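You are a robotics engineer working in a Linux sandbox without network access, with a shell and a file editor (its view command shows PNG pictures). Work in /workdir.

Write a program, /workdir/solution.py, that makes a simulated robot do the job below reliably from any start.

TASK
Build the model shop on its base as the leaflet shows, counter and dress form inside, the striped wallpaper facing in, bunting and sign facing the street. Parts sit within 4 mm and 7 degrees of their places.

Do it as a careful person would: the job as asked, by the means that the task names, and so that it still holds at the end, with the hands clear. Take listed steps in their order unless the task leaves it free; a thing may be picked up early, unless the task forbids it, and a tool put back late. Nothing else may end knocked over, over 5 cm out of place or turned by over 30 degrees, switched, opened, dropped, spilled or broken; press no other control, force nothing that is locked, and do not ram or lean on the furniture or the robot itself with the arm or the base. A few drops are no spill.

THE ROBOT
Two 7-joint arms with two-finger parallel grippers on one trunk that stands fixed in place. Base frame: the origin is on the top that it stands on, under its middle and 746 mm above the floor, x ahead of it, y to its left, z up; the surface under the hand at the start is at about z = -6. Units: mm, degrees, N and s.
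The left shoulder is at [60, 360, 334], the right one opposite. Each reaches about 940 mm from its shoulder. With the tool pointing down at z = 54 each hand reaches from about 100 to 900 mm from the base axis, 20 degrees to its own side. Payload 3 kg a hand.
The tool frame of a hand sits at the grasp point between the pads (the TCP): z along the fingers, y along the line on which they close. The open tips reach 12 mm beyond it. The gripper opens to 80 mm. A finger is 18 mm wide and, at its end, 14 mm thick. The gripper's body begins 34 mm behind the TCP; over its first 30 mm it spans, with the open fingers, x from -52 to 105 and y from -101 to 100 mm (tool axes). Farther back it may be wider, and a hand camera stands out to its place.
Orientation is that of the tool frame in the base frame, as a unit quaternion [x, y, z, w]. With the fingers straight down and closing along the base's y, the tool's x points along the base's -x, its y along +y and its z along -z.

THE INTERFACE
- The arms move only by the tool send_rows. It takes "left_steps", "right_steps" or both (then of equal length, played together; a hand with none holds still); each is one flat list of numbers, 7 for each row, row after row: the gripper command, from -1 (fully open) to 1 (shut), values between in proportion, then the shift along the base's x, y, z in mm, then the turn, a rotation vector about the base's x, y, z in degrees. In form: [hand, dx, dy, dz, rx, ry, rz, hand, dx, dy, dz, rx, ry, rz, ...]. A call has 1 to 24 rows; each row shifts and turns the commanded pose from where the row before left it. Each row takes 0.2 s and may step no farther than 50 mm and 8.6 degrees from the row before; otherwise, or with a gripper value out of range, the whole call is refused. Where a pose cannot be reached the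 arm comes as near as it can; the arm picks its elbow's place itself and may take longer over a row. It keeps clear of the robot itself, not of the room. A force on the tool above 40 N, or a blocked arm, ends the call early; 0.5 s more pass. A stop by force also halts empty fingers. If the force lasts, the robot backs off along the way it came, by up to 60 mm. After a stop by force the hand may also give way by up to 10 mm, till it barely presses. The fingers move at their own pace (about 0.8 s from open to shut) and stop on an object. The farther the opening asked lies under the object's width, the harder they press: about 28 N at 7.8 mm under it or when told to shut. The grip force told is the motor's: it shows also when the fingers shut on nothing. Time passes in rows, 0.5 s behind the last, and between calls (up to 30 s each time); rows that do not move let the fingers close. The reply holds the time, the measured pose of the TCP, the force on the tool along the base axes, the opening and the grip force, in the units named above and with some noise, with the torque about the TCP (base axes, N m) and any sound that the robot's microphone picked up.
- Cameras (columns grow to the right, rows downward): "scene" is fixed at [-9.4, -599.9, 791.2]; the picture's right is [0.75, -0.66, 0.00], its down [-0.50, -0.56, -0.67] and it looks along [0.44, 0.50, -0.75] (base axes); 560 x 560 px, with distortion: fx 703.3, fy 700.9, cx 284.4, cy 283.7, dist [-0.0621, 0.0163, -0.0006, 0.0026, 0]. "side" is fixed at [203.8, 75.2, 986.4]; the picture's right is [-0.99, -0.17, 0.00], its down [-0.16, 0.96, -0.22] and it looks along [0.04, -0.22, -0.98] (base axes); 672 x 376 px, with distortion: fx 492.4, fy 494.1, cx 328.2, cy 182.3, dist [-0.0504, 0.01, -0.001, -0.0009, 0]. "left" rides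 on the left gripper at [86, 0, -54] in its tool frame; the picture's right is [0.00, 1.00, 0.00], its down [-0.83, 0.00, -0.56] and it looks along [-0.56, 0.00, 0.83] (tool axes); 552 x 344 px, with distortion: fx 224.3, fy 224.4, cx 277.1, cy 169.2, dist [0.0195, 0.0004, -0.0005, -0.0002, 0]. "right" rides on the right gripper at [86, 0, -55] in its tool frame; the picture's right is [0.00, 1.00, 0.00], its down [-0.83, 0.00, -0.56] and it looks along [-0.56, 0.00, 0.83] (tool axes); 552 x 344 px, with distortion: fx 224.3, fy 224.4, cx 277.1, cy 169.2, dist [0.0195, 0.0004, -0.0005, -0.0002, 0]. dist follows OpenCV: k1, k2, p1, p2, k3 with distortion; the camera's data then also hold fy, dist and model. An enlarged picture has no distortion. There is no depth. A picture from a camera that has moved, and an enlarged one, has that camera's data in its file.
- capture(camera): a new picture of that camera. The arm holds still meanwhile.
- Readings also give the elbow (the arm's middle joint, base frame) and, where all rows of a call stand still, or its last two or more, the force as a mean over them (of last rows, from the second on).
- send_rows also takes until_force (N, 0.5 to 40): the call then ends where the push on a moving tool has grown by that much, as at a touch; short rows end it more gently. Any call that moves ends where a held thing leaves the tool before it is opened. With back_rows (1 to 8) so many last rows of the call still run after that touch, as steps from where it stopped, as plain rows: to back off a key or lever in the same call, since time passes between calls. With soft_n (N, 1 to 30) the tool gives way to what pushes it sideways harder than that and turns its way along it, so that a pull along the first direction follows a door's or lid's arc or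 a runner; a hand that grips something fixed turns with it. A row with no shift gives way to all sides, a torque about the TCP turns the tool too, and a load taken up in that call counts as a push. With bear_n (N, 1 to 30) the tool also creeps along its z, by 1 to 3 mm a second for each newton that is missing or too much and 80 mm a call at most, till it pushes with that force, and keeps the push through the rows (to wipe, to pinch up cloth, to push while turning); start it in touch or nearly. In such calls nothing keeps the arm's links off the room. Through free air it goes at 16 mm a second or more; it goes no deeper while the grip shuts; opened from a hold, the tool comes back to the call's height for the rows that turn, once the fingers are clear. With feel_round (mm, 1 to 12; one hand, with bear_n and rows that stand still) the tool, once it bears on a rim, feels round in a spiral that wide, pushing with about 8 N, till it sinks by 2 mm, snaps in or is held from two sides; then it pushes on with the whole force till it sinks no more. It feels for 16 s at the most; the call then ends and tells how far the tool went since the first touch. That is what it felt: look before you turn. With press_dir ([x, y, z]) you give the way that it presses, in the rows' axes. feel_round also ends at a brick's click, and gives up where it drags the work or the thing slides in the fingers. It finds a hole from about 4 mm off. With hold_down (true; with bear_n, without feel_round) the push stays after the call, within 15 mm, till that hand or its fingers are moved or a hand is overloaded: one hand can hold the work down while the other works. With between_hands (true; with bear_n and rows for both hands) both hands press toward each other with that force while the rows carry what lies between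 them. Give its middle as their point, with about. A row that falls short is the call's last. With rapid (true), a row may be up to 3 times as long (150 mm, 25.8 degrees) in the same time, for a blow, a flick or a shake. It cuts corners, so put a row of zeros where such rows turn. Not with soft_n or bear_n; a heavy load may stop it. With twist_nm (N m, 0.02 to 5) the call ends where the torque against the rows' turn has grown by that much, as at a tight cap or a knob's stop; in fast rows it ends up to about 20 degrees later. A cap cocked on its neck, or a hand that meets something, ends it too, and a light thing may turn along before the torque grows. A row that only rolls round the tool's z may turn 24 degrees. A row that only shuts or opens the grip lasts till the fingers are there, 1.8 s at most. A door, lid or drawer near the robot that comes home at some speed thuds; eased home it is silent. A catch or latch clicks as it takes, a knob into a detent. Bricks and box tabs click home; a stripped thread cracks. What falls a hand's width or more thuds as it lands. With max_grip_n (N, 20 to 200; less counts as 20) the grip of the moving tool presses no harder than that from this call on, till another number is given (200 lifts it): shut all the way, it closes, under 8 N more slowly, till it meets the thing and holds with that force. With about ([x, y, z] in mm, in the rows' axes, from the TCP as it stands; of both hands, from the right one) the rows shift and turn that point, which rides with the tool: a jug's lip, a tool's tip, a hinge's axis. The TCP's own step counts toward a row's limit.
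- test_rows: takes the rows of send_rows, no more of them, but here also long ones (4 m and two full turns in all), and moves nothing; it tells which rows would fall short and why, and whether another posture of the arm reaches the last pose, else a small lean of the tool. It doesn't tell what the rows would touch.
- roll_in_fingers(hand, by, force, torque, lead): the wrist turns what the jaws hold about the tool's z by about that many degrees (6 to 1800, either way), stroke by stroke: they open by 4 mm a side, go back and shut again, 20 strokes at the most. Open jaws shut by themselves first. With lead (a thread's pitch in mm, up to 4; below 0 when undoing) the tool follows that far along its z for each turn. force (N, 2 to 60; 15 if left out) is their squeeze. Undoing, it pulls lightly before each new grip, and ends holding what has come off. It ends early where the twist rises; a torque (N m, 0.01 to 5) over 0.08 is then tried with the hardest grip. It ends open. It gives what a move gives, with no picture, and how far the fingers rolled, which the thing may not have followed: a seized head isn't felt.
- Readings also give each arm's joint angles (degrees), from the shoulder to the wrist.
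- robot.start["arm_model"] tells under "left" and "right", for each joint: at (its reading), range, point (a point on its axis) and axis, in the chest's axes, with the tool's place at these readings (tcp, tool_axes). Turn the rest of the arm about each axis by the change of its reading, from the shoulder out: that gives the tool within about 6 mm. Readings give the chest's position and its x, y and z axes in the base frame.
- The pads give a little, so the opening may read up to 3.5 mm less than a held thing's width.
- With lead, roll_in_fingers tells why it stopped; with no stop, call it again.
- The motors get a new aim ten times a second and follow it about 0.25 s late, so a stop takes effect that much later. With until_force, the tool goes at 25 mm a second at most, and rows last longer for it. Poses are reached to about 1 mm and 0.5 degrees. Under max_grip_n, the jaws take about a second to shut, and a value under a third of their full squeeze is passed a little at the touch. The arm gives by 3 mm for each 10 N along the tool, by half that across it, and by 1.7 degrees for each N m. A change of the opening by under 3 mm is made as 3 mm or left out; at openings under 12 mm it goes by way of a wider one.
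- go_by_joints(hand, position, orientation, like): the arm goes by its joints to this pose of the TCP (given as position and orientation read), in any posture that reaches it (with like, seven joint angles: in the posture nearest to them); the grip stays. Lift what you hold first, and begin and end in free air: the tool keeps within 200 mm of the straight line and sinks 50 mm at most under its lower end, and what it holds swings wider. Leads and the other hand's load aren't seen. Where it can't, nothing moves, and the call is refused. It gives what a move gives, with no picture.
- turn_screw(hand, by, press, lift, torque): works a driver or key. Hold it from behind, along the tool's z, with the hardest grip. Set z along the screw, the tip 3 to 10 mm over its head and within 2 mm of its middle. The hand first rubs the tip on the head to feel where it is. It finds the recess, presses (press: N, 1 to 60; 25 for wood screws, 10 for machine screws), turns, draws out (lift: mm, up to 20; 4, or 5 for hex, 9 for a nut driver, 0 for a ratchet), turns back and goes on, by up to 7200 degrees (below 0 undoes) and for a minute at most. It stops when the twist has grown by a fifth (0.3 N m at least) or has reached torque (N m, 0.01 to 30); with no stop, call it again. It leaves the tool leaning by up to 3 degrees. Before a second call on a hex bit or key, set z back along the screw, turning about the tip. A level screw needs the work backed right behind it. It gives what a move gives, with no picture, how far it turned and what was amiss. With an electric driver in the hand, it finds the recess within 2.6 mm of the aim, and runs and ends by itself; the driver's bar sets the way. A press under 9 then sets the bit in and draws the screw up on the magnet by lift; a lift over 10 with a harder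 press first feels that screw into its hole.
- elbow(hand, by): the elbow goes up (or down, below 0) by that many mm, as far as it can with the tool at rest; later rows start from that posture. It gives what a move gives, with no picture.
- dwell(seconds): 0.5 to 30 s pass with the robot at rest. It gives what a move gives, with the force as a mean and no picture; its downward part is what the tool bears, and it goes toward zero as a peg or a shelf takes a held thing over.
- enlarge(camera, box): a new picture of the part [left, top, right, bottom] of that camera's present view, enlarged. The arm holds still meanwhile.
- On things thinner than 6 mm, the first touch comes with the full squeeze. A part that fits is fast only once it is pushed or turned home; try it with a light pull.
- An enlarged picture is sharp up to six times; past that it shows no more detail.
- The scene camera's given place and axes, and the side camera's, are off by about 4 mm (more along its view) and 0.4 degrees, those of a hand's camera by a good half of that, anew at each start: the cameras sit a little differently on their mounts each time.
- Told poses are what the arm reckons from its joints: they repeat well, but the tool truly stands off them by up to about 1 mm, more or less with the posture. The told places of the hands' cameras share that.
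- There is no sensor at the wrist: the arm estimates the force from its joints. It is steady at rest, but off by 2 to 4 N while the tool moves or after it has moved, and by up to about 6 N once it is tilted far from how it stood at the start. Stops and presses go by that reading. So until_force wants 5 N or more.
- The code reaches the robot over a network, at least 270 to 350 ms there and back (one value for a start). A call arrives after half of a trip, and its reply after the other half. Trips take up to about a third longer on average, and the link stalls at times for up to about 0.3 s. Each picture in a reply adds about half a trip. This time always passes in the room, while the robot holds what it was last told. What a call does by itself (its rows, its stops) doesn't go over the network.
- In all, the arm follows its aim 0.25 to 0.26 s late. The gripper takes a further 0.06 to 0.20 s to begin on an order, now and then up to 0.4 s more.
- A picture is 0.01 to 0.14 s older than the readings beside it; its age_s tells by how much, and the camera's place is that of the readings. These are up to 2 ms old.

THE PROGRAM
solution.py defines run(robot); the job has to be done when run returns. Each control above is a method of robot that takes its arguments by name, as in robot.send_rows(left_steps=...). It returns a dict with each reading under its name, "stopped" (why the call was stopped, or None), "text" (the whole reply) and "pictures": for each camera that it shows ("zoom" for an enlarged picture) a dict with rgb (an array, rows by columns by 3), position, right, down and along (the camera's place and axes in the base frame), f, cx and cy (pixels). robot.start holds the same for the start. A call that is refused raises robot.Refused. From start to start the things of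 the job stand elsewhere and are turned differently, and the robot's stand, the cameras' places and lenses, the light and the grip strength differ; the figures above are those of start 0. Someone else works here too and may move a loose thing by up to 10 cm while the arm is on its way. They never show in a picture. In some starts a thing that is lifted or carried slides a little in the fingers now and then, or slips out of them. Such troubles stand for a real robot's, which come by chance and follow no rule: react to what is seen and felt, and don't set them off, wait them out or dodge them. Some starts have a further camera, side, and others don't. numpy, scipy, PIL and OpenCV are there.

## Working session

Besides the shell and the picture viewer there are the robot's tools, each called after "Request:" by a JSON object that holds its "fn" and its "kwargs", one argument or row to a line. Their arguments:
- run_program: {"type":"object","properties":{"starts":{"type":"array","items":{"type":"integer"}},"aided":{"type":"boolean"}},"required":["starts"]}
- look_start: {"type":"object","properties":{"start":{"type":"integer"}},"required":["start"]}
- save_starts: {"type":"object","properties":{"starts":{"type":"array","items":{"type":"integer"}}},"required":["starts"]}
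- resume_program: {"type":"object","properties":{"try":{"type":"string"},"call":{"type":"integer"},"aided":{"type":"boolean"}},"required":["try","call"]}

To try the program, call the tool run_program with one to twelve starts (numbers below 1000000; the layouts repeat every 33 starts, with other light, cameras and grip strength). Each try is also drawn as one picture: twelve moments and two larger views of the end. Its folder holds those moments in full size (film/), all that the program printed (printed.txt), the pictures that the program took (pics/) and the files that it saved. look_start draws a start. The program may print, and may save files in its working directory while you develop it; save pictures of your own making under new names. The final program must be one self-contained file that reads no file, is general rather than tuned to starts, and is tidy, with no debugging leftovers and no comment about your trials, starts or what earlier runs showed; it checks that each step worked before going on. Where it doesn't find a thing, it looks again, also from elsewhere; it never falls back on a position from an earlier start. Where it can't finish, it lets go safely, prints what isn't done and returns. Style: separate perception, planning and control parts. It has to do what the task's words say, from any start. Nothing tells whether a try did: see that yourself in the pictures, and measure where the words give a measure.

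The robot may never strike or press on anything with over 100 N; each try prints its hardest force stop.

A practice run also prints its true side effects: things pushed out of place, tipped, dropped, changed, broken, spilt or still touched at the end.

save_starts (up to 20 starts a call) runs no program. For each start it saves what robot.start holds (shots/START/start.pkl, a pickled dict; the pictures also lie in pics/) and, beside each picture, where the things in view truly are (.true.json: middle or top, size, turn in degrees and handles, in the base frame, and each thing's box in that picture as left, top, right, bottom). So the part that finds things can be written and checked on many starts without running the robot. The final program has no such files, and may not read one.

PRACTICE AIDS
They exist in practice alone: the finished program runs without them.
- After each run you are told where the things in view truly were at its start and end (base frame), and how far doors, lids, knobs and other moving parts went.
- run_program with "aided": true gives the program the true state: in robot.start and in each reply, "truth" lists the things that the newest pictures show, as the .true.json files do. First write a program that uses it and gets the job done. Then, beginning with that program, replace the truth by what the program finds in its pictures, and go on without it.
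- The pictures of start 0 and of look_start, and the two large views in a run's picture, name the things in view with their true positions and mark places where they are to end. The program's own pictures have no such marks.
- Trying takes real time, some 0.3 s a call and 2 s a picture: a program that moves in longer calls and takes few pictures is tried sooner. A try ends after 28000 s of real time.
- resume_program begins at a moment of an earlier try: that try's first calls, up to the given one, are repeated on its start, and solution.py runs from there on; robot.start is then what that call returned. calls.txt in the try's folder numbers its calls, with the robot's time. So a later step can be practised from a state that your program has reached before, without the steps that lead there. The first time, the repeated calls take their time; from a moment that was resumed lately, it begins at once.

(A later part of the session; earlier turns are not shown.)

```bash
cd /workdir && cat dev/src/50_plan*
```

```text
# =============================================================================
# Planning: grasps
# =============================================================================

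LEANS = (0, 12, -12, 22, -22, 30, -30, 40, -40, 50, -50, 58, -58)
PICK_SPARE = 14.0
TIGHT_SPARE = 6.0
RELEASE_SPARE = 8.0
EASY = 2.5
SETBACKS = (0, 3.5, 6, 7.8)
MEETING = np.array([370.0, -30.0, 290.0])
STANDOFF = 120.0


@dataclass
class Access:
    """A straight way to a tool pose: the other arm's posture, the own one above, and the shift back up to it."""
    cost: float
    hand: str
    rest: np.ndarray
    above: np.ndarray
    lift: np.ndarray

    @property
    def target(self):
        return shifted(tool_pose(self.hand, self.above), -self.lift)


@dataclass
class Plan:
    """How a part is taken, and perhaps how it gets to a goal. grip is the tool's pose in the part's frame."""
    cost: float
    grip: np.ndarray
    width: float
    pick: Access
    place: Access = None
    goal: Goal = None
    turn: float = 0.0
    spare: float = PICK_SPARE


@dataclass
class Slide:
    """A thing's way over the table, and the loose parts that stand in it."""
    thing: Thing
    way: np.ndarray
    blockers: list


def cheapest_first(plans):
    return sorted(plans, key=lambda plan: plan.cost)


def grips(part, lean):
    """(price, tool pose in the part's frame, width) of the ways to take a part from above."""
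    tips = 4.3 * np.cos(np.radians(lean)) + 5 * abs(np.sin(np.radians(lean))) + 4.5
    for (x, z, direction, width), side in itertools.product(part.pads, (-90, 90)):
        height = max(z * part.scale, part.entry * part.scale + tips + 2)
        grip = pose(x * part.scale, 0, height) @ tool_frame(direction + side, lean) @ pose(z=-PAD_MIDDLE)
        if tool_gap(part.box(), HAND_BODY, grip) > 4:
            yield (lean / 22) ** 2 + abs(x) / 25 + (width > 30) * 0.5, grip, width * part.scale


def pinches(part):
    """(middle, closing axis, width) of the places, in nominal measures, at which a fallen part may be pinched."""
    shape, (length, _), (x_axis, y_axis, z_axis) = part.shape, part.shape.half, np.eye(3)
    heights = np.arange(0, shape.top, 0.5)
    widths = 2 * np.array([np.interp(heights, shape.profile[:, 2], halves) for halves in shape.profile.T[:2]])
    for z in (TAB + 5, shape.top / 2, shape.top - 5) if shape.flat else (-2, 3, shape.top / 2, shape.top - 5):
        along, across = widths[:, np.abs(heights - z) < 9].max(1)
        yield z * UP, x_axis, along
        for x in (0, length / 2, -length / 2, length - 5, 5 - length) if length > 15 else (0,):
            yield np.array([x, 0, z]), y_axis, across
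    yield shape.top / 2 * UP, z_axis, shape.top
    for x in (-length - 3, length + 3) if shape.flat else ():
        yield np.array([x, 0, (shape.top + TAB) / 2]), z_axis, shape.top - TAB


def fallen_grips(part, floor, spare):
    """(price, tool pose in the part's frame, width) of the ways to take a part as it lies."""
    up, found = part.pose[2, :3], []
    for (middle, axis, width), side, lean in itertools.product(pinches(part), (1, -1), range(-45, 46, 15)):
        if width * part.scale < 77 and abs(axis @ up) < 0.8:
            frame, middle, width = np.eye(4), middle * part.scale, width * part.scale
            down = unit(axis * (axis @ up) - up)
            frame[:3] = np.c_[np.cross(side * axis, down), side * axis, down, middle]
            options = np.array([frame @ pose(ry=lean) @ pose(z=-PAD_MIDDLE - back) for back in SETBACKS])
            clear = ((tool_gap(floor, hand_boxes(width, spare), part.pose @ options) > 1.2)
                     & (tool_gap(part.box(), HAND_BODY, options) > 4))
            if clear.any():
                off_middle = norm(middle - part.box().poses[0, :3, 3])
                found.append(((lean / 30) ** 2 + clear.argmax() / 2 + off_middle / 25, options[clear.argmax()], width))
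    return sorted(found, key=first)


def takeovers(part, held, width):
    """The grips from above that a second hand can come to while the first has this grip."""
    giver = hand_boxes(width, RELEASE_SPARE)
    giver = giver.moved(held) + giver.moved(held @ pose(z=-30)) + giver.moved(held @ pose(z=-60))
    for price, grip, width in (option for lean in LEANS[:7] for option in grips(part, lean)):
        taker, way = hand_boxes(width, PICK_SPARE), np.array([grip @ pose(z=-back) for back in (0, 25, 50)])
        gap = min(tool_gap(giver, taker, way).min(), tool_gap(giver, HAND_BODY, way).min() / 3)
        if gap > 3:
            yield price + 6 / gap, grip, width


def presses(part, lean):
    """(price, tool pose in the part's frame, width) of the ways to set the shut finger tips on a part as it lies."""
    shape, fingers = part.shape, hand_boxes(0)[:8]
    widest = shape.profile[shape.profile[:, 0] > 0.8 * shape.half[0], 2]
    places = itertools.product((0, -0.7, 0.7) if shape.half[0] > 20 else [0],
                               (0.5, 0.25, 0.85) if shape.flat else [widest[:2].mean() / shape.top if shape.round else 0.5])
    for (x, z), heading in itertools.product(places, range(0, 360, 30)):
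        spot = part.at(x * shape.half[0], 0, z * shape.top)[:3, 3]
        options = np.array([shifted(tool_frame(heading, lean) @ pose(z=-9), spot + rise * UP) for rise in range(0, 45, 3)])
        clear = tool_gap(part.box().moved(part.pose), fingers, options) > 1
        if clear.any():
            yield (lean / 15) ** 2 + norm(spot - part.middle) / 15, inverse(part.pose) @ options[clear.argmax()], 0


def view_pose(target, heading, lean, distance):
    """The tool's pose at which its camera looks at the target."""
    frame = tool_frame(heading, lean)
    camera = frame @ pose(*CAMERA_IN_TOOL, ry=-CAMERA_TILT)
    return shifted(frame, target - camera[:3, 3] - distance * camera[:3, 2])


def blindness(tool, foot, clutter):
    """0 where a hand's camera sees a part's foot well; more where it looks along the part, or is hidden."""
    eye = apply(tool, CAMERA_IN_TOOL)
    return 1.5 * (angle_between(eye - foot[:3, 3], foot[:3, 2]) < 24) + 4 * clutter.hide(eye, apply(foot, [16 * UP]), 4)[0]


class Planner:
    """mishaps lists (hand, tool pose) of the approaches that went wrong, so that others are tried."""

    def __init__(self, world):
        self.world, self.mishaps = world, []

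    def view(self, hand, points, wishes, hiders, other_joints, near):
        """The posture that shows the points nearly as one of the wishes (heading, lean, distance) asks, or None."""
        space = Space(hand, self.world.clutter() + self.world.floor(), other_joints, hand_boxes(80))
        best = (np.inf, None)
        changes = itertools.product(np.arange(-45, 46, 22.5), (0, -17, 17, -34), (0, 50, 110, 200))
        changes = sorted((abs(c[0]) / 40 + abs(c[1]) / 15 + c[2] / 70, c) for c in changes)
        for (price, change), wish in itertools.product(changes, wishes):
            T = view_pose(points.mean(0), *np.add(wish, change))
            hidden = hiders.hide(apply(T, CAMERA_IN_TOOL), points).mean()
            price += 6 * hidden
            own_side = hand == "left" or T[1, 3] < 200
            if price + 1 < best[0] and hidden < 0.75 and own_side and tool_gap(space.obstacles, space.bare, T) > 30:
                found = space.best_posture([T], near)
                if found and found[0] + price < best[0]:
                    best = found[0] + price, found[1]
        return best[1]

    def lift(self, foot):
        """The shift that takes a part from this pose to above everything near it, and away from the arms' feet."""
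        height = max(50.0, self.world.table + 115 * self.world.base.scale + 20 - foot[2, 3])
        away = min((foot[:3, 3] - KEEP_OFF[:, :3]) * (1, 1, 0), key=norm)
        slants = norm(away) < 190 and foot[2, 3] < self.world.table + 3
        return height * (UP + 0.4 * slants * unit(away))

    def access(self, hand, poses, tool, lift, clutter, floor, most=np.inf):
        """The best way down to the first of the tool poses, on through them and up again, or None."""
        poses = np.reshape(poses, (-1, 4, 4))
        path = [shifted(poses[0], up) for up in np.linspace(lift, 0, 7)] + list(poses[1:])
        fingers, body = tool[:8], tool[8:]
        corners = body.moved(poses[0]).corners()
        over_strays = (self.world.room_at(corners) < 15) & (corners[:, 2] < self.world.table + 2 * STRAY_HEIGHT)
        if over_strays.any() or keep_off_gap(tool, poses).min() < 0 or tool_gap(floor + clutter, tool, poses).min() < 1.2:
            return None
        clearance = min(tool_gap(clutter, body, np.array(path)).min(), 3 * tool_gap(clutter, fingers, np.array(path)).min())
        price, best = (max(11 - clearance, 0) / 5) ** 2, None
        price += 3 * sum(side == hand and norm((T - poses[0])[:3, 3]) < 15 and norm(turn_between(T, poses[0])) < 35
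                         for side, T in self.mishaps)
        path = [path[0], path[4], *poses] + [shifted(poses[-1], lift)] * (len(poses) > 1)
        for k, rest in enumerate(RESTS[OTHER[hand]]):
            if clearance < 2.5 or price + 0.5 * k + 0.8 > (best.cost if best else most):
                break
            found = Space(hand, clutter + floor, rest, tool).best_posture(path)
            if found and (best is None or found[0] + price + 0.5 * k < best.cost):
                best = Access(found[0] + price + 0.5 * k, hand, rest, found[1], lift)
        return best

    def surroundings(self, part):
        return self.world.clutter([part] + [self.world.things[part.support]] * part.shape.round), self.world.floor()

    def grasp(self, hand, part, foot, grip, tool, around, most=np.inf):
        """The best access to a part whose foot is at this pose, or None."""
        price = 0 if part.shape.flat else blindness(foot @ grip, foot, around[0])
        found = self.access(hand, foot @ grip, tool, self.lift(foot), *around, most - price)
        return found and replace(found, cost=found.cost + price)

    def plans(self, part, goal):
        """Ways to carry the part to the goal; the best first."""
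        around, known, plans = self.surroundings(part), {}, []

        def access(hand, foot, grip, width, spare):
            key = (hand, spare, round(width), *((foot @ grip)[:3].round(2) + 0.0).ravel())
            if key not in known:
                known[key] = self.grasp(hand, part, foot, grip, hand_boxes(width, spare), around)
            return known[key]

        def endings(price, hand, grip, width, pick=None):
            places = {turn: access(hand, goal.pose(turn), grip, width, RELEASE_SPARE) for turn in goal.turns}
            return cheapest_first(Plan(price + place.cost + travel((pick or place).above, place.above) / 400,
                                       grip, width, pick, place, goal, turn) for turn, place in places.items() if place)

        if hold := part.hold:
            from_above = hold.pose[2, 2] < -0.5 and abs(hold.pose[1, 2]) < 0.2
            return endings(0, hold.hand, inverse(hold.pose), hold.width) if from_above else []
        for lean in LEANS if part.tilt < 3 else ():
            for (price, grip, width), hand in itertools.product(grips(part, lean), OTHER):
                if len(plans) < 3 or cheapest_first(plans)[0].cost > price + 1.5:
                    if pick := access(hand, part.pose, grip, width, PICK_SPARE):
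                        plans += endings(price + pick.cost, hand, grip, width, pick)[:1]
        return cheapest_first(plans)

    def reach_cost(self, part, foot, enough, most):
        """How awkward it is to hold the part at this pose; exact only between enough and most."""
        around, spare = self.surroundings(part), PICK_SPARE if foot is part.pose else RELEASE_SPARE
        for lean in LEANS:
            if most > max(enough, (lean / 22) ** 2):
                for (price, grip, width), hand in itertools.product(grips(part, lean), OTHER):
                    found = most > enough and self.grasp(hand, part, foot, grip, hand_boxes(width, spare), around, most - price)
                    most = min(most, price + found.cost) if found else most
        return most

    def hemmed_in(self):
        """The loose parts that would be hard to take up once the shop has grown."""
        world, hemmed = self.world.imagined(), []
        for part, original in zip(world.parts, self.world.parts):
            if part.loose:
                later = Planner(world).reach_cost(part, part.pose, 8, 20)
                if later > 8 and self.reach_cost(original, original.pose, 0, 20) < later - 2:
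                    hemmed.append(original)
            part.pose = world.seated_pose(part)
        return hemmed

    def awkwardness(self, base_pose, most, aside=()):
        """How awkward the seats would be, all told, with the base at this pose and some parts set aside."""
        world = self.world.imagined()
        world.base.pose = base_pose
        steps, total = [], 0.0
        for part, original in zip(world.parts, self.world.parts):
            steps.append((part, None if original in aside else part.pose))
            part.pose = world.seated_pose(part)
        for part, before in reversed(steps):
            if total < most and not part.placed:
                seat, part.pose = part.pose, before
                cost = Planner(world).reach_cost(part, seat, EASY, EASY + min(12, most - total))
                total += max(cost - EASY, 0) * (1.5 if part.berth else 1)
        return total

    def slides(self, thing, moves):
        """For each move (x, y, turn), the way with the fewest loose parts in it, or None."""
        world = self.world
        loose = [part for part in world.parts if part is not thing and part.loose]
        fixed = world.clutter([thing, *loose, *world.riders(thing)]) + world.boards(thing) + COLUMNS
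        room = min(8.0, tool_gap(fixed, thing.box(), thing.pose) - 0.5)
        share, rim = np.linspace(0, 1, 11), thing.shape.rings[-1] * thing.scale
        for x, y, turn in moves:
            options = []
            for gone, turned in ((share, share), (np.minimum(2 * share, 1), np.maximum(2 * share - 1, 0))):
                way = np.array([slid(thing.pose, x * a, y * a, turn * b) for a, b in zip(gone, turned)])
                bare = world.room_at(way[:, None, :3, 3] + rim @ way[:, :3, :3].swapaxes(1, 2)) > 0
                if tool_gap(fixed, thing.box(), way).min() > room and bare.sum(1).min() >= bare[0].sum():
                    gaps = [tool_gap(part.box().moved(part.pose), thing.box(), way) for part in loose]
                    options.append(Slide(thing, way, [part for part, gap in zip(loose, gaps)
                                                      if gap.min() < min(10, gap[0] - 0.5)]))
            yield min(options, key=lambda slide: len(slide.blockers), default=None)

    def base_slide(self, handle):
        """A slide of the base, by a part seated in it, that brings the seats into easy reach; None if it needs none."""
        world, base = self.world, self.world.base
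        best, most = None, self.awkwardness(base.pose, 40) - 1
        steps = np.arange(-200, 201, 25)
        moves = np.array(list(itertools.product(steps, steps, range(-120, 121, 15))))
        ends = np.array([slid(base.pose, *move) for move in moves])
        elbow_room = (ends @ np.transpose([(-78, -190, 90, 1), (-18, -190, 90, 1), (60, -110, 60, 1),
                                           (-90, 50, 60, 1), (90, 50, 60, 1)]))[:, :3].swapaxes(1, 2)
        crowding = (np.maximum(180 - COLUMNS.distances(elbow_room).min(-1), 0) ** 2
                    + 2 * np.maximum(90 - world.backdrop.distances(elbow_room).min(-1), 0) ** 2).sum(1) / 6000
        effort = norm(moves) / 150 + np.maximum(norm(ends[:, :2, 3] - WORK_MIDDLE) - 150, 0) / 40
        order = np.argsort(crowding + effort)
        order = order[tool_gap(world.boards(base) + world.backdrop + COLUMNS, base.box(), ends[order]) > 3][:500]
        options = [(k, slide, effort[k] + 0.8 * len(slide.blockers))
                   for k, slide in zip(order, self.slides(base, moves[order])) if slide] if most > 2.5 else []
        tried = []
        for k, slide, price in sorted(options, key=lambda option: crowding[option[0]] + option[2]):
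            if len(tried) < 25 and price + 1.5 < most and all(norm(moves[k] - other) > 38 for other in tried):
                tried.append(moves[k])
                cost = price + self.awkwardness(ends[k], most - price, slide.blockers)
                if cost < most - 0.2 and self.pulls(slide, handle):
                    best, most = slide, cost
        return best

    def freeing_slide(self, part):
        """A slide that takes a loose part to where a hand can get round it, or at least out of its corner; or None."""
        moves = [(*apply(pose(rz=heading), (length, 0, 0))[:2], 0) for length in (35, 60, 90, 120) for heading in range(0, 360, 30)]
        slides = sorted(filter(None, self.slides(part, moves)),
                        key=lambda slide: len(slide.blockers) + norm((slide.way[-1] - part.pose)[:3, 3]) / 60)
        for slide in slides:
            world = self.world.imagined()
            for blocker in slide.blockers:
                world.things[blocker.name].pose = None
            moved, planner = world.things[part.name], Planner(world)
            moved.pose = slide.way[-3]
            ways = planner.rescues(moved) if part.tilt > 3 else planner.plans(moved, world.seat(moved))
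            if ways and self.pulls(slide):
                return slide
        tall = self.world.clutter([part]) + COLUMNS
        slides.sort(key=lambda slide: -tall.distances(slide.way[-1, :3, 3] + 60 * UP).min())
        return next((slide for slide in slides[:12] if not slide.blockers and self.pulls(slide)), None)

    def pulls(self, slide, handle=None):
        """Plans that draw a thing along by a handle, or else with the finger tips on its top; the best first."""
        part, plans = handle or slide.thing, []
        clutter = self.world.clutter([part, *slide.blockers, *self.world.riders(slide.thing)])
        way = slide.way @ inverse(slide.way[0]) @ part.pose
        for lean in LEANS[:9]:
            for (price, grip, width), hand in itertools.product((grips if handle else presses)(part, lean), OTHER):
                spare = width and PICK_SPARE
                found = self.access(hand, way @ grip, hand_boxes(width, spare), self.lift(part.pose), clutter, self.world.floor())
                if found:
                    plans.append(Plan(price + found.cost, grip, width, found, spare=spare))
            if len(plans) > 2:
                break
        return cheapest_first(plans)

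    def free_spots(self, part, keep_free=Boxes.spanning()):
        """Places on the table, well apart, where the hands have room round the part; the best first."""
        world, chosen = self.world, []
        spots = np.array([(x, y, world.table) for x in range(130, 540, 15) for y in range(-480, 300, 15)])
        shop = Boxes.spanning((-85, 85, -50, 55, 0, 110)).moved(world.base.pose)
        tall = (world.clutter([part]) + COLUMNS + shop).distances(spots + 55 * UP).min(1)
        low = (world.clutter([part]) + world.boards() + ROBOT_FEET + keep_free).distances(spots + 10 * UP).min(1)
        low = np.minimum(low, world.room_at(spots))
        merit = np.minimum(tall, 130) + np.minimum(low, 120) - norm(spots[:, :2] - WORK_MIDDLE) / 6
        for k in np.argsort(-merit):
            if low[k] > 25 and len(chosen) < 6 and all(norm(spots[k] - other) > 70 for other in chosen):
                chosen.append(spots[k])
        return chosen

    def set_aside(self, part, keep_free=Boxes.spanning()):
        """Ways to stand the part on a free spot; the best first."""
        ways, taken = [], self.world.clutter([part]) + self.world.boards() + ROBOT_FEET + keep_free
        for count, spot in enumerate(self.free_spots(part, keep_free)):
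            if count < 2 or not ways:
                foot = pose(*spot, rz=yaw_of(part.pose))
                turns = [turn for turn in range(0, 360, 30) if tool_gap(taken, part.box(), foot @ pose(rz=turn)) > 12]
                ways += self.plans(part, Goal(None, foot, tuple(turns)))[:3]
        return cheapest_first(ways)

    def lay_downs(self, part):
        """Ways to lay a held part on a free spot, tilted as it was taken up; the best first."""
        world, hold, ways = self.world, part.hold, []
        clutter, floor = world.clutter([part]), world.floor()
        for (rank, spot), turn in itertools.product(enumerate(self.free_spots(part)), range(0, 360, 30)):
            laid = replace(part, pose=pose(rz=turn) @ hold.taken)
            laid.pose = shifted(laid.pose, spot - (*laid.middle[:2], laid.corners()[:, 2].min()))
            room = tool_gap(clutter + world.boards() + ROBOT_FEET, part.box(), laid.pose)
            if room > 5 and (rank < 2 or not ways):
                found = self.access(hold.hand, laid.pose @ inverse(hold.pose), hand_boxes(hold.width, RELEASE_SPARE),
                                    self.lift(pose(*spot)), clutter, floor)
                ways += [replace(found, cost=found.cost + rank + 40 / room)] if found else []
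        return cheapest_first(ways)

    def rescues(self, part):
        """Ways to take up a fallen part, best so that the other hand can take it over; the best first."""
        clutter, floor, plans = self.world.clutter([part]), self.world.floor(), []
        options = [(price + extra, grip, width, spare) for extra, spare in ((0, PICK_SPARE), (2, TIGHT_SPARE))
                   for price, grip, width in fallen_grips(part, floor, spare)]
        for price, grip, width, spare in sorted(options, key=first):
            if plans and price > cheapest_first(plans)[0].cost - 1.5:
                break
            tool, lift = part.pose @ grip, self.lift(pose(*part.middle[:2], part.corners()[:, 2].min()))
            lift = norm(lift) * unit(lift - tool[:3, 1] * (tool[:3, 1] @ lift))
            ways = [self.access(hand, tool, hand_boxes(width, spare), lift, clutter, floor) for hand in OTHER]
            if any(ways):
                price += min(map(first, takeovers(part, grip, width)), default=8)
                plans += [Plan(price + way.cost, grip, width, way, spare=spare) for way in ways if way]
        return cheapest_first(plans)

    def handovers(self, part):
        """Ways for the other hand to take over a held part, with a grip by which it can be set down."""
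        world, hold = self.world, part.hold
        giver, taker, held = hold.hand, OTHER[hold.hand], inverse(hold.pose)
        obstacles = world.clutter([part]) + world.floor()
        giving = Space(giver, obstacles, RESTS[taker][0], hand_boxes(hold.width))
        inward = {"left": unit((0.2, -1, -0.7)), "right": unit((0.2, 1, -0.7))}
        poses = np.tile(pose(*MEETING), (1500, 1, 1))
        poses[:, :3, :3] = Rotation.random(len(poses), 0).as_matrix()
        poses = poses @ inverse(part.box().poses[0])
        plans = []
        for price, grip, width in sorted(takeovers(part, held, hold.width), key=first)[:12]:
            taking = Space(taker, obstacles, RESTS[giver][0], hand_boxes(width, PICK_SPARE))
            ease = sum(T[:, :3, 2] @ inward[hand] + 0.3 * T[:, 2, 0] for hand, T in ((giver, poses @ held), (taker, poses @ grip)))
            options = []
            for T in [part.pose, *poses[np.argsort(-ease)[:60:4]]]:
                give = giving.best_posture([T @ held, T @ held @ pose(z=-STANDOFF)])
                take = give and taking.best_posture([T @ grip @ pose(z=-STANDOFF), T @ grip])
                if take and Space(taker, obstacles, give[1], taking.bare).gap(take[1]) > 0:
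                    options.append(Access(give[0] + take[0] + 2 * (T is not part.pose), taker, give[1], take[1],
                                          -STANDOFF * (T @ grip)[:3, 2]))
            if options:
                access = cheapest_first(options)[0]
                plans.append(Plan(price + access.cost + self.onward_cost(part, Hold(taker, inverse(grip), width)),
                                  grip, width, access))
        return cheapest_first(plans)

    def onward_cost(self, part, hold):
        """How awkward it would be to seat a part that is held like this."""
        world = self.world.imagined()
        twin = world.things[part.name]
        twin.hold = hold
        for detour, goal in zip((0, 4), world.sockets(twin)):
            if plans := Planner(world).plans(twin, goal):
                return detour + min(plans[0].cost, 5)
        return 10 if part.berth else 5
```

```bash
cd /workdir && cat dev/src/60_rig* dev/src/65_motion* dev/src/70_eyes*
```

```text
# =============================================================================
# Control
# =============================================================================

class Trouble(Exception):
    """A step did not go as planned."""


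class OutOfReach(Trouble):
    """The robot would not go where a plan wanted it."""


class Lost(Trouble):
    """A thing is not where it was believed to be."""

    def __init__(self, thing):
        super().__init__(f"the {thing.name} is not where it was")
        self.thing = thing


class Dropped(Lost):
    """A part has slipped out of the fingers."""


class Blocked(Trouble):
    """A held part did not go home."""

    def __init__(self, part):
        super().__init__(f"the {part.name} does not go home")
        self.part = part


class Rig:
    """The robot's controls, in poses and postures. aim is the pose that each hand was last told."""

    def __init__(self, robot):
        self.robot, self.reply = robot, robot.start
        self.aim = {hand: self.pose(hand) for hand in OTHER}
        self.opening = {hand: 80.0 for hand in OTHER}
        self.mount = {hand: np.zeros(6) for hand in OTHER}
        self.lens = {hand: Picture(robot.start["pictures"][hand], self.mount[hand]) for hand in OTHER}
        self.camera_in_tool = {hand: inverse(self.aim[hand]) @ self.lens[hand].told for hand in OTHER}

    @property
    def stop(self):
        return self.reply.get("stopped") or ""

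    def pose(self, hand):
        T = pose(*self.reply[hand + "_position"])
        T[:3, :3] = Rotation.from_quat(self.reply[hand + "_orientation"]).as_matrix()
        return T

    def joints(self, hand):
        return np.array(self.reply[hand + "_joint angles"])

    def width(self, hand):
        return self.reply[hand + "_width"]

    def force(self, hand):
        return np.array(self.reply[hand + "_contact_force"])

    def body(self, hand):
        """Blocks that cover this arm with its hand, and the fixed parts of the robot."""
        links = BALL_LINK <= 6
        balls = np.c_[arm_balls(hand, self.joints(hand))[links], BALL_RADIUS[links]]
        cubes = Boxes.spanning(*[np.add.outer(ball[:3], (-ball[3], ball[3])) for ball in balls])
        return cubes + hand_boxes(self.width(hand)).moved(self.pose(hand)) + COLUMNS

    def steps(self, hand, rows):
        return {hand + "_steps": [float(value) for row in rows for value in (1 - self.opening[hand] / 40, *row)]}

    def change_to(self, hand, T):
        return np.r_[(T - self.aim[hand])[:3, 3], turn_between(self.aim[hand], T)]

    def move(self, hand, T, step=30.0, touch=None, bear=None):
        """Go straight to T in rows of this length; with touch, stop at that force. Tells whether it was stopped."""
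        options = {name: force for name, force in (("until_force", touch), ("bear_n", bear)) if force}
        start, change = self.aim[hand], self.change_to(hand, T)
        count = int(max(norm(change[:3]) / step, norm(change[3:]) / min(8, step / 2))) + 1
        for done in range(0, count, 24):
            rows = self.steps(hand, [change / count] * min(24, count - done))
            self.reply = self.robot.send_rows(**rows, **options)
            if self.stop:
                now = self.pose(hand)
                gone = change * (np.r_[(now - start)[:3, 3], turn_between(start, now)] @ change) / (change @ change + 1e-9)
                on_line = pose(*(start[:3, 3] + gone[:3]), *gone[3:]) @ shifted(start, -start[:3, 3])
                self.aim[hand] = on_line if "row's line" in self.stop else now
                return True
        self.aim[hand] = T if norm((T - self.pose(hand))[:3, 3]) < 6 else self.pose(hand)
        return False

    def require_reach(self, hand, T):
        rows = self.steps(hand, [self.change_to(hand, T) / 6] * 6)
        text = self.robot.test_rows(**rows)["text"]
        if "fall short" in text:
            note("UNREACHED", text)  #DBG
            raise OutOfReach(f"the {hand} hand does not reach {T[:3, 3].round()}")

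    def set_opening(self, hand, opening):
        self.opening[hand] = float(np.clip(opening, 0, 80))
        self.reply = self.robot.send_rows(**self.steps(hand, np.zeros((3, 6))))
        return self.width(hand)

    def go(self, hand, joints):
        """One move by the joints; tells whether the robot took it on."""
        T = tool_pose(hand, joints)
        try:
            self.reply = self.robot.go_by_joints(
                hand=hand, position=T[:3, 3].tolist(), like=joints.tolist(),
                orientation=Rotation.from_matrix(T[:3, :3]).as_quat().tolist())
        except self.robot.Refused:
            return False
        self.aim[hand] = self.pose(hand) if self.stop else T
        return True

    def enlarge(self, hand, box):
        reply = self.robot.enlarge(camera=hand, box=[int(round(edge)) for edge in box])
        picture = Picture(reply["pictures"]["zoom"], self.mount[hand])
        picture.tool = picture.told @ inverse(self.camera_in_tool[hand])
        picture.robot = finger_outline(self.width(hand)).moved(picture.tool) + self.body(OTHER[hand])
        return picture

    def look(self, hand, points=None, least=1.0, most=5.0):
        """A picture of the hand's camera round the points, enlarged by a factor between least and most."""
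        lens = self.lens[hand]
        low, high = np.zeros(2), lens.size
        if points is not None:
            pixels = lens.pixels(apply(inverse(self.pose(hand) @ self.camera_in_tool[hand]), points))
            low, high = np.clip([pixels.min(0) - 5, pixels.max(0) + 5], 0, lens.size)
        half = lens.size / 2 * np.clip(((high - low) / lens.size).max(), 1 / most, 1 / least)
        middles = itertools.product(*([(a + b) / 2] if b - a < 2.2 * h else np.linspace(a + h, b - h, int((b - a) / h / 1.92) + 1)
                                      for a, b, h in zip(low, high, half)))
        tiles = [self.enlarge(hand, (*(middle - half), *(middle + half)))
                 for middle in np.clip(list(middles), half, lens.size - half)]
        return stitched(tiles) if len(tiles) > 1 else tiles[0]

EMPTY_WIDTH = 1.2


class Mover:
    """Moves the arms through the free space of the world."""

    def __init__(self, rig, world):
        self.rig, self.world = rig, world

    def space(self, hand):
        world, part = self.world, self.world.held(hand)
        return Space(hand, world.clutter([part]) + world.floor(), self.rig.joints(OTHER[hand]),
                     hand_boxes(self.rig.width(hand)), part and part.box().moved(part.hold.pose))

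    def check_load(self, hand):
        """Keep track of what the hand holds, and notice when it has left the fingers."""
        part = self.world.held(hand)
        if part:
            part.pose = self.rig.pose(hand) @ part.hold.pose
            if "left the tool" in self.rig.stop:
                self.rig.set_opening(hand, 0)
            if self.rig.width(hand) < EMPTY_WIDTH:
                part.hold, part.pose = None, pose(*part.middle[:2], self.world.table)
                raise Dropped(part)

    def go(self, hand, goal):
        """Take the arm to a posture along a free route."""
        for attempt in range(4):
            start = self.rig.joints(hand)
            if np.abs(start - goal).max() < 1:
                return
            route = self.space(hand).route(start, goal, attempt)
            if route is None:
                continue
            hops = []
            for a, b in zip([start] + route, route):
                count = int(travel(a, b) * (attempt + 1) / 110) + 1
                hops += list(np.linspace(a, b, count + 1)[1:])
            if all(self.hop(hand, posture) for posture in hops):
                return
        raise OutOfReach(f"there is no free way for the {hand} arm")

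    def hop(self, hand, posture):
        """A short move by the joints, taken back if the arm meets something; tells whether the robot took it on."""
        before = self.rig.joints(hand)
        if not self.rig.go(hand, posture):
            return False
        self.check_load(hand)
        if self.rig.stop:
            self.rig.go(hand, before)
            raise OutOfReach(f"the {hand} arm has met something")
        return True

    def park(self, hand, rest=None):
        """Take an arm out of the other one's way."""
        rest = RESTS[hand][0] if rest is None else rest
        if np.abs(self.rig.joints(hand) - rest).max() > 15:
            try:
                self.go(hand, rest)
            except OutOfReach:
                self.go(OTHER[hand], RESTS[OTHER[hand]][0])
                self.go(hand, rest)

    def rise(self, hand, z):
        now = self.rig.aim[hand]
        if now[2, 3] < z:
            self.rig.move(hand, shifted(now, (z - now[2, 3]) * UP))



WIDE = (5, 3, 2, 1.2, 0.7, 0.5)
NARROW = WIDE[2:]
TABLE = np.array([(20, -660), (620, 320)])
# (hand, x, y, heading) of the looks straight down that together cover the table.
STATIONS = [("left", 300, 70, 0), ("left", 330, -170, 0), ("right", 380, -330, 0), ("right", 270, -590, -20)]
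# (heading, lean, distance) of views.
CALIBRATION_VIEWS = [(-135, -30, 170), (-90, 0, 290), (-20, -30, 300), (20, 5, 190), (90, -30, 170), (135, 0, 220)]
WIDE_VIEWS = [(-100, -12, 330), (0, -25, 330), (100, -12, 330)]
CLOSE_VIEWS = [(-115, 0, 240), (0, 0, 240), (115, 0, 240)]
SURE = 0.72


class Eyes:
    """Takes pictures with the hands' cameras and keeps the world up to date."""

    def __init__(self, rig, world, planner, mover):
        self.rig, self.world, self.planner, self.mover = rig, world, planner, mover
        self.calibrated = set()
        self.station_shifts = itertools.cycle([(0, 0, 0), (60, 40, -70), (-40, -40, 60)])

    def aim(self, hand, points, *wishes, hiders=Boxes.spanning()):
        """Point a hand's camera at the points; tells whether it could."""
        rig = self.rig
        posture = self.planner.view(hand, np.atleast_2d(points), wishes, hiders + rig.body(OTHER[hand]),
                                    rig.joints(OTHER[hand]), rig.joints(hand))
        if posture is None:
            return False
        try:
            self.mover.go(hand, posture)
        except OutOfReach:
            return False
        return True

    def overview(self, zoom=2.85):
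        """Pictures of the whole table, each time from other places."""
        pictures, shift = [], next(self.station_shifts)
        for hand, *station in STATIONS:
            x, y, heading = np.add(station, shift)
            if not self.world.held(hand):
                self.mover.park(OTHER[hand])
                if self.aim(hand, (x, y, 0), (heading, -CAMERA_TILT, 430)):
                    pictures.append(self.rig.look(hand, least=zoom))
        return pictures

    def look_round(self, points, views, least=1.0, hiders=Boxes.spanning()):
        """Pictures of the points from several sides, by the nearer free hand as far as it reaches."""
        pictures = {}
        for hand in sorted(OTHER, reverse=bool(points[:, 1].mean() < -120)):
            if len(pictures) < len(views) and not self.world.held(hand):
                self.mover.park(OTHER[hand])
                for view in views:
                    if view not in pictures and self.aim(hand, points, view, hiders=hiders):
                        pictures[view] = self.rig.look(hand, points, least)
        return list(pictures.values())

    def survey(self):
        """Find the kit, calibrate the cameras on its base, and map what else is on the table."""
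        world, pictures = self.world, self.overview()
        if len(self.calibrated) < 2:
            self.calibrated.clear()
            self.find_base(pictures)
        for hand in sorted(set(OTHER) - self.calibrated, reverse=True):
            self.calibrate(hand)
        finder = Finder(world, pictures)
        for thing in sorted(world.things.values(), key=lambda thing: -norm(thing.shape.half)):
            if thing.pose is None:
                sightings = finder.upright(thing, TABLE)
                best, second, *_ = [*map(first, sightings), 0, 0]
                note("sighted", thing.name, best, second, truth_miss(replace(thing, pose=sightings[0][1]), pictures[0]) if sightings else "")  #DBG
                if best > max(SURE, second + 0.2):
                    world.move(thing, sightings[0][1])
                elif not self.examine(thing, sightings):
                    raise Lost(thing)
        map_table(world, pictures)
        HOOK("survey", self, pictures)  #DBG

    def find_base(self, pictures):
        """Find the base and its rough size, in single pictures since the cameras do not yet agree."""
        world, found = self.world, []
        for scale, picture in itertools.product((0.95, 1.0, 1.05), pictures[1:3]):
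            world.set_scale(scale)
            found += [(merit, T, scale) for merit, T in Finder(world, [picture]).upright(world.base, TABLE)]
        if not found:
            raise Trouble("the base is not to be seen")
        _, world.base.pose, scale = max(found, key=first)
        world.set_scale(scale)

    def calibrate(self, hand):
        world, base = self.world, self.world.base
        self.mover.park(OTHER[hand])
        pictures = [self.rig.look(hand, base.corners()) for view in CALIBRATION_VIEWS
                    if self.aim(hand, base.corners(), view)]
        HOOK("cal", self, pictures)  #DBG
        sigmas = [1, 1, 0.5, 0.1, 0.1, 0.5, 0.003] if self.calibrated else [4, 4, 6, 0.1, 0.1, 2, 0.03]
        fits = [fit_mount(base, pictures, sigmas, rise) for rise in ([0] if self.calibrated else range(-12, 13, 4))]
        note("  shares", [round(float(f[0].share), 2) for f in fits], [round(float(f[1].pose[2, 3]), 1) for f in fits])  #DBG
        fit, twin, mount = max(fits, key=lambda found: found[0].share)
        if fit.share < 0.85:
            raise Trouble(f"the {hand} camera does not show the base clearly")
        base.pose, self.rig.mount[hand][:] = twin.pose, mount
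        note("calibrated", hand, len(pictures), twin.scale, self.rig.mount[hand], truth_miss(twin, pictures[0]))  #DBG
        world.set_scale(twin.scale)
        world.table = base.at(z=-BASE_HEIGHT)[2, 3]
        self.calibrated.add(hand)

    def search(self, thing):
        """Find a thing anew: round where it was, or else all over the table."""
        world = self.world
        if thing.pose is not None:
            area = thing.middle[:2] + np.array([[-140], [140]])
            points = np.array([(x, y, world.table + 20) for x, y in itertools.product(*area.T)])
            finder = Finder(world, self.look_round(points, WIDE_VIEWS, least=3.8))
            HOOK("wide", self, finder.pictures, thing, area)  #DBG
            if self.examine(thing, finder.anyhow(thing, area)):
                return
        finder = Finder(world, self.overview(3.8))
        HOOK("all", self, finder.pictures, thing, TABLE)  #DBG
        if not self.examine(thing, finder.anyhow(thing, TABLE, 810000)):
            raise Lost(thing)

    def examine(self, thing, sightings):
        """Look closely at the places of the best sightings, and keep the first that holds. Tells whether one did."""
        visited = []
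        for _, T in sightings:
            twin = replace(thing, pose=T)
            if len(visited) < 4 and all(norm(twin.middle - place) > 15 for place in visited):
                visited.append(twin.middle)
                if self.recognise(thing, twin):
                    return True
        return False

    def recognise(self, thing, guess):
        world = self.world
        hiders = blocks(part for part in world.parts if part is not thing and part.carrier and not thing.shape.holes)
        finder = Finder(world, self.look_round(guess.corners(15), CLOSE_VIEWS, hiders=hiders))
        area = guess.middle[:2] + np.array([[-15], [15]])
        HOOK("close", self, finder.pictures, thing, area)  #DBG
        merit, T = max(finder.anyhow(thing, area, 60000, [guess.pose]), key=first, default=(0, None))
        if merit: note("examined", thing.name, merit, replace(thing, pose=T).tilt, truth_miss(replace(thing, pose=T), finder.pictures[0]))  #DBG
        if merit < SURE:
            return False
        if isinstance(thing, Part):
            world.lodge(thing, settled(thing.shape, finder.facing(thing, T) if thing.printed else T))
        else:
            world.move(thing, T)
        return True

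    def locate(self, thing, pictures, reaches):
        """Correct the place and turn of a resting thing by the pictures, and take along what stands in it."""
        world, twin = self.world, copy.copy(thing)
        fit = fit_standing(twin, pictures, world.blockers(thing), reaches)
        shot(twin, pictures[-1], world.blockers(thing), fit)  #DBG
        if fit.worst_share < 0.4:
            raise Lost(thing)
        world.move(thing, slid(thing.pose, *fit.values[[0, 1, 5]]))

    def sight(self, hand, thing, reaches, earlier=()):
        """Correct the pose of a thing in a hand's view, by way of the board that it stands in."""
        board = self.world.board_under(thing)
        picture = self.rig.look(hand, board.corners(6))
        self.locate(board, [*earlier, picture], reaches)
        return picture

    def confirm(self, part, pictures):
        """Check that a part is where it is believed to be, as far as the pictures show it."""
        shares = []
        for picture in pictures:
            twin = copy.copy(part)
            fit = fit_pose(twin, [picture], (0.5, 0.5, 0.8, 2, 2, 1), self.world.blockers(part), WIDE[1:], part.pose)
            if sum(map(len, fit.met)) > 25:
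                shot(twin, picture, self.world.blockers(part), fit)  #DBG
                shares.append(fit.worst_share * (norm(twin.middle - part.middle) < 4))
        note("confirm", part.name, max(shares, default=-1.0))  #DBG
        if max(shares, default=1) < 0.42:
            raise Lost(part)

    def review(self):
        """Look at the shop from all sides, and check each part that was seated."""
        world = self.world
        pictures = self.look_round(np.r_[world.base.corners(), world.base.corners() + 110 * UP], CLOSE_VIEWS)
        for picture in pictures:
            self.align(picture, world.base)
        for part in world.parts:
            if part.placed:
                self.confirm(part, pictures)

    def align(self, picture, board, *more):
        """Take the arm's own error out of a picture, by the board in it and in more pictures from the same place."""
        twin = copy.copy(board)
        fit = fit_standing(twin, [picture, *more], self.world.blockers(board), WIDE)
        note("  aligned", fit.values, fit.share)  #DBG
        if fit.share > 0.55:
            picture.told = board.pose @ inverse(twin.pose) @ picture.told

    def refit_hold(self, part, tool, picture, sigmas, reaches, **guesses):
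        part.pose, blockers = tool @ part.hold.pose, self.world.blockers(part)
        fit = fit_held(part, tool, picture, sigmas, blockers, reaches, **guesses)
        shot(part, picture, blockers, fit)  #DBG
        if picture.tool is not tool: note("inspected", fit.share, (part.pose - tool @ part.hold.pose)[:3, 3], turn_between(tool @ part.hold.pose, part.pose))  #DBG
        if fit.share > 0.42:
            part.hold.pose = inverse(tool) @ part.pose
        part.pose = tool @ part.hold.pose

    def check_hold(self, part, reaches):
        """See how a part sits in the fingers. A panel shows its edge alone, which tells nothing along its face."""
        hand, shape = part.hold.hand, part.shape
        self.mover.check_load(hand)
        picture = self.rig.look(hand, part.corners(12))
        side_on = not shape.flat and not blindness(picture.tool, part.pose, self.world.clutter([part]))
        sigmas = (0, 0.4, 0, 0.3, 0, 0.5) if shape.flat else (1.2, 0.4, 0.7 * side_on, 0.3, 3 if side_on else 0.5, 0.5)
        self.refit_hold(part, picture.tool, picture, sigmas, reaches, sags=range(0, 13, 3) if side_on else [0])
        return picture

    def inspect(self, part, board=None, swings=(0, -10, 10, -25, 25)):
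        """Have the other hand's camera see from the side how a held part hangs, and stands to a board."""
        rig, hand = self.rig, part.hold.hand
        self.mover.check_load(hand)
        watcher, tool = OTHER[hand], rig.pose(hand)
        back, across = rig.joints(watcher), np.degrees(np.arctan2(tool[1, 1], tool[0, 1]))
        wishes = [(across, 30, 260), (across + 180, 30, 260)]
        if part.tilt > 30:
            wishes += [(heading, 15, 260) for heading in (-90, 0, 90)]
        if not self.aim(watcher, part.corners(), *wishes, hiders=self.world.blockers(part)):
            note("NOVIEW")  #DBG
            return
        picture = rig.look(watcher, part.corners(max(swings)), most=6)
        if board:
            self.align(picture, board, rig.look(watcher, board.corners(6)))
        self.refit_hold(part, tool, picture, (3, 0.2, 3, 0.2, 6, 0), WIDE, sags=(0, -6, 6, 12, 18), swings=swings)
        self.mover.go(watcher, back)
```

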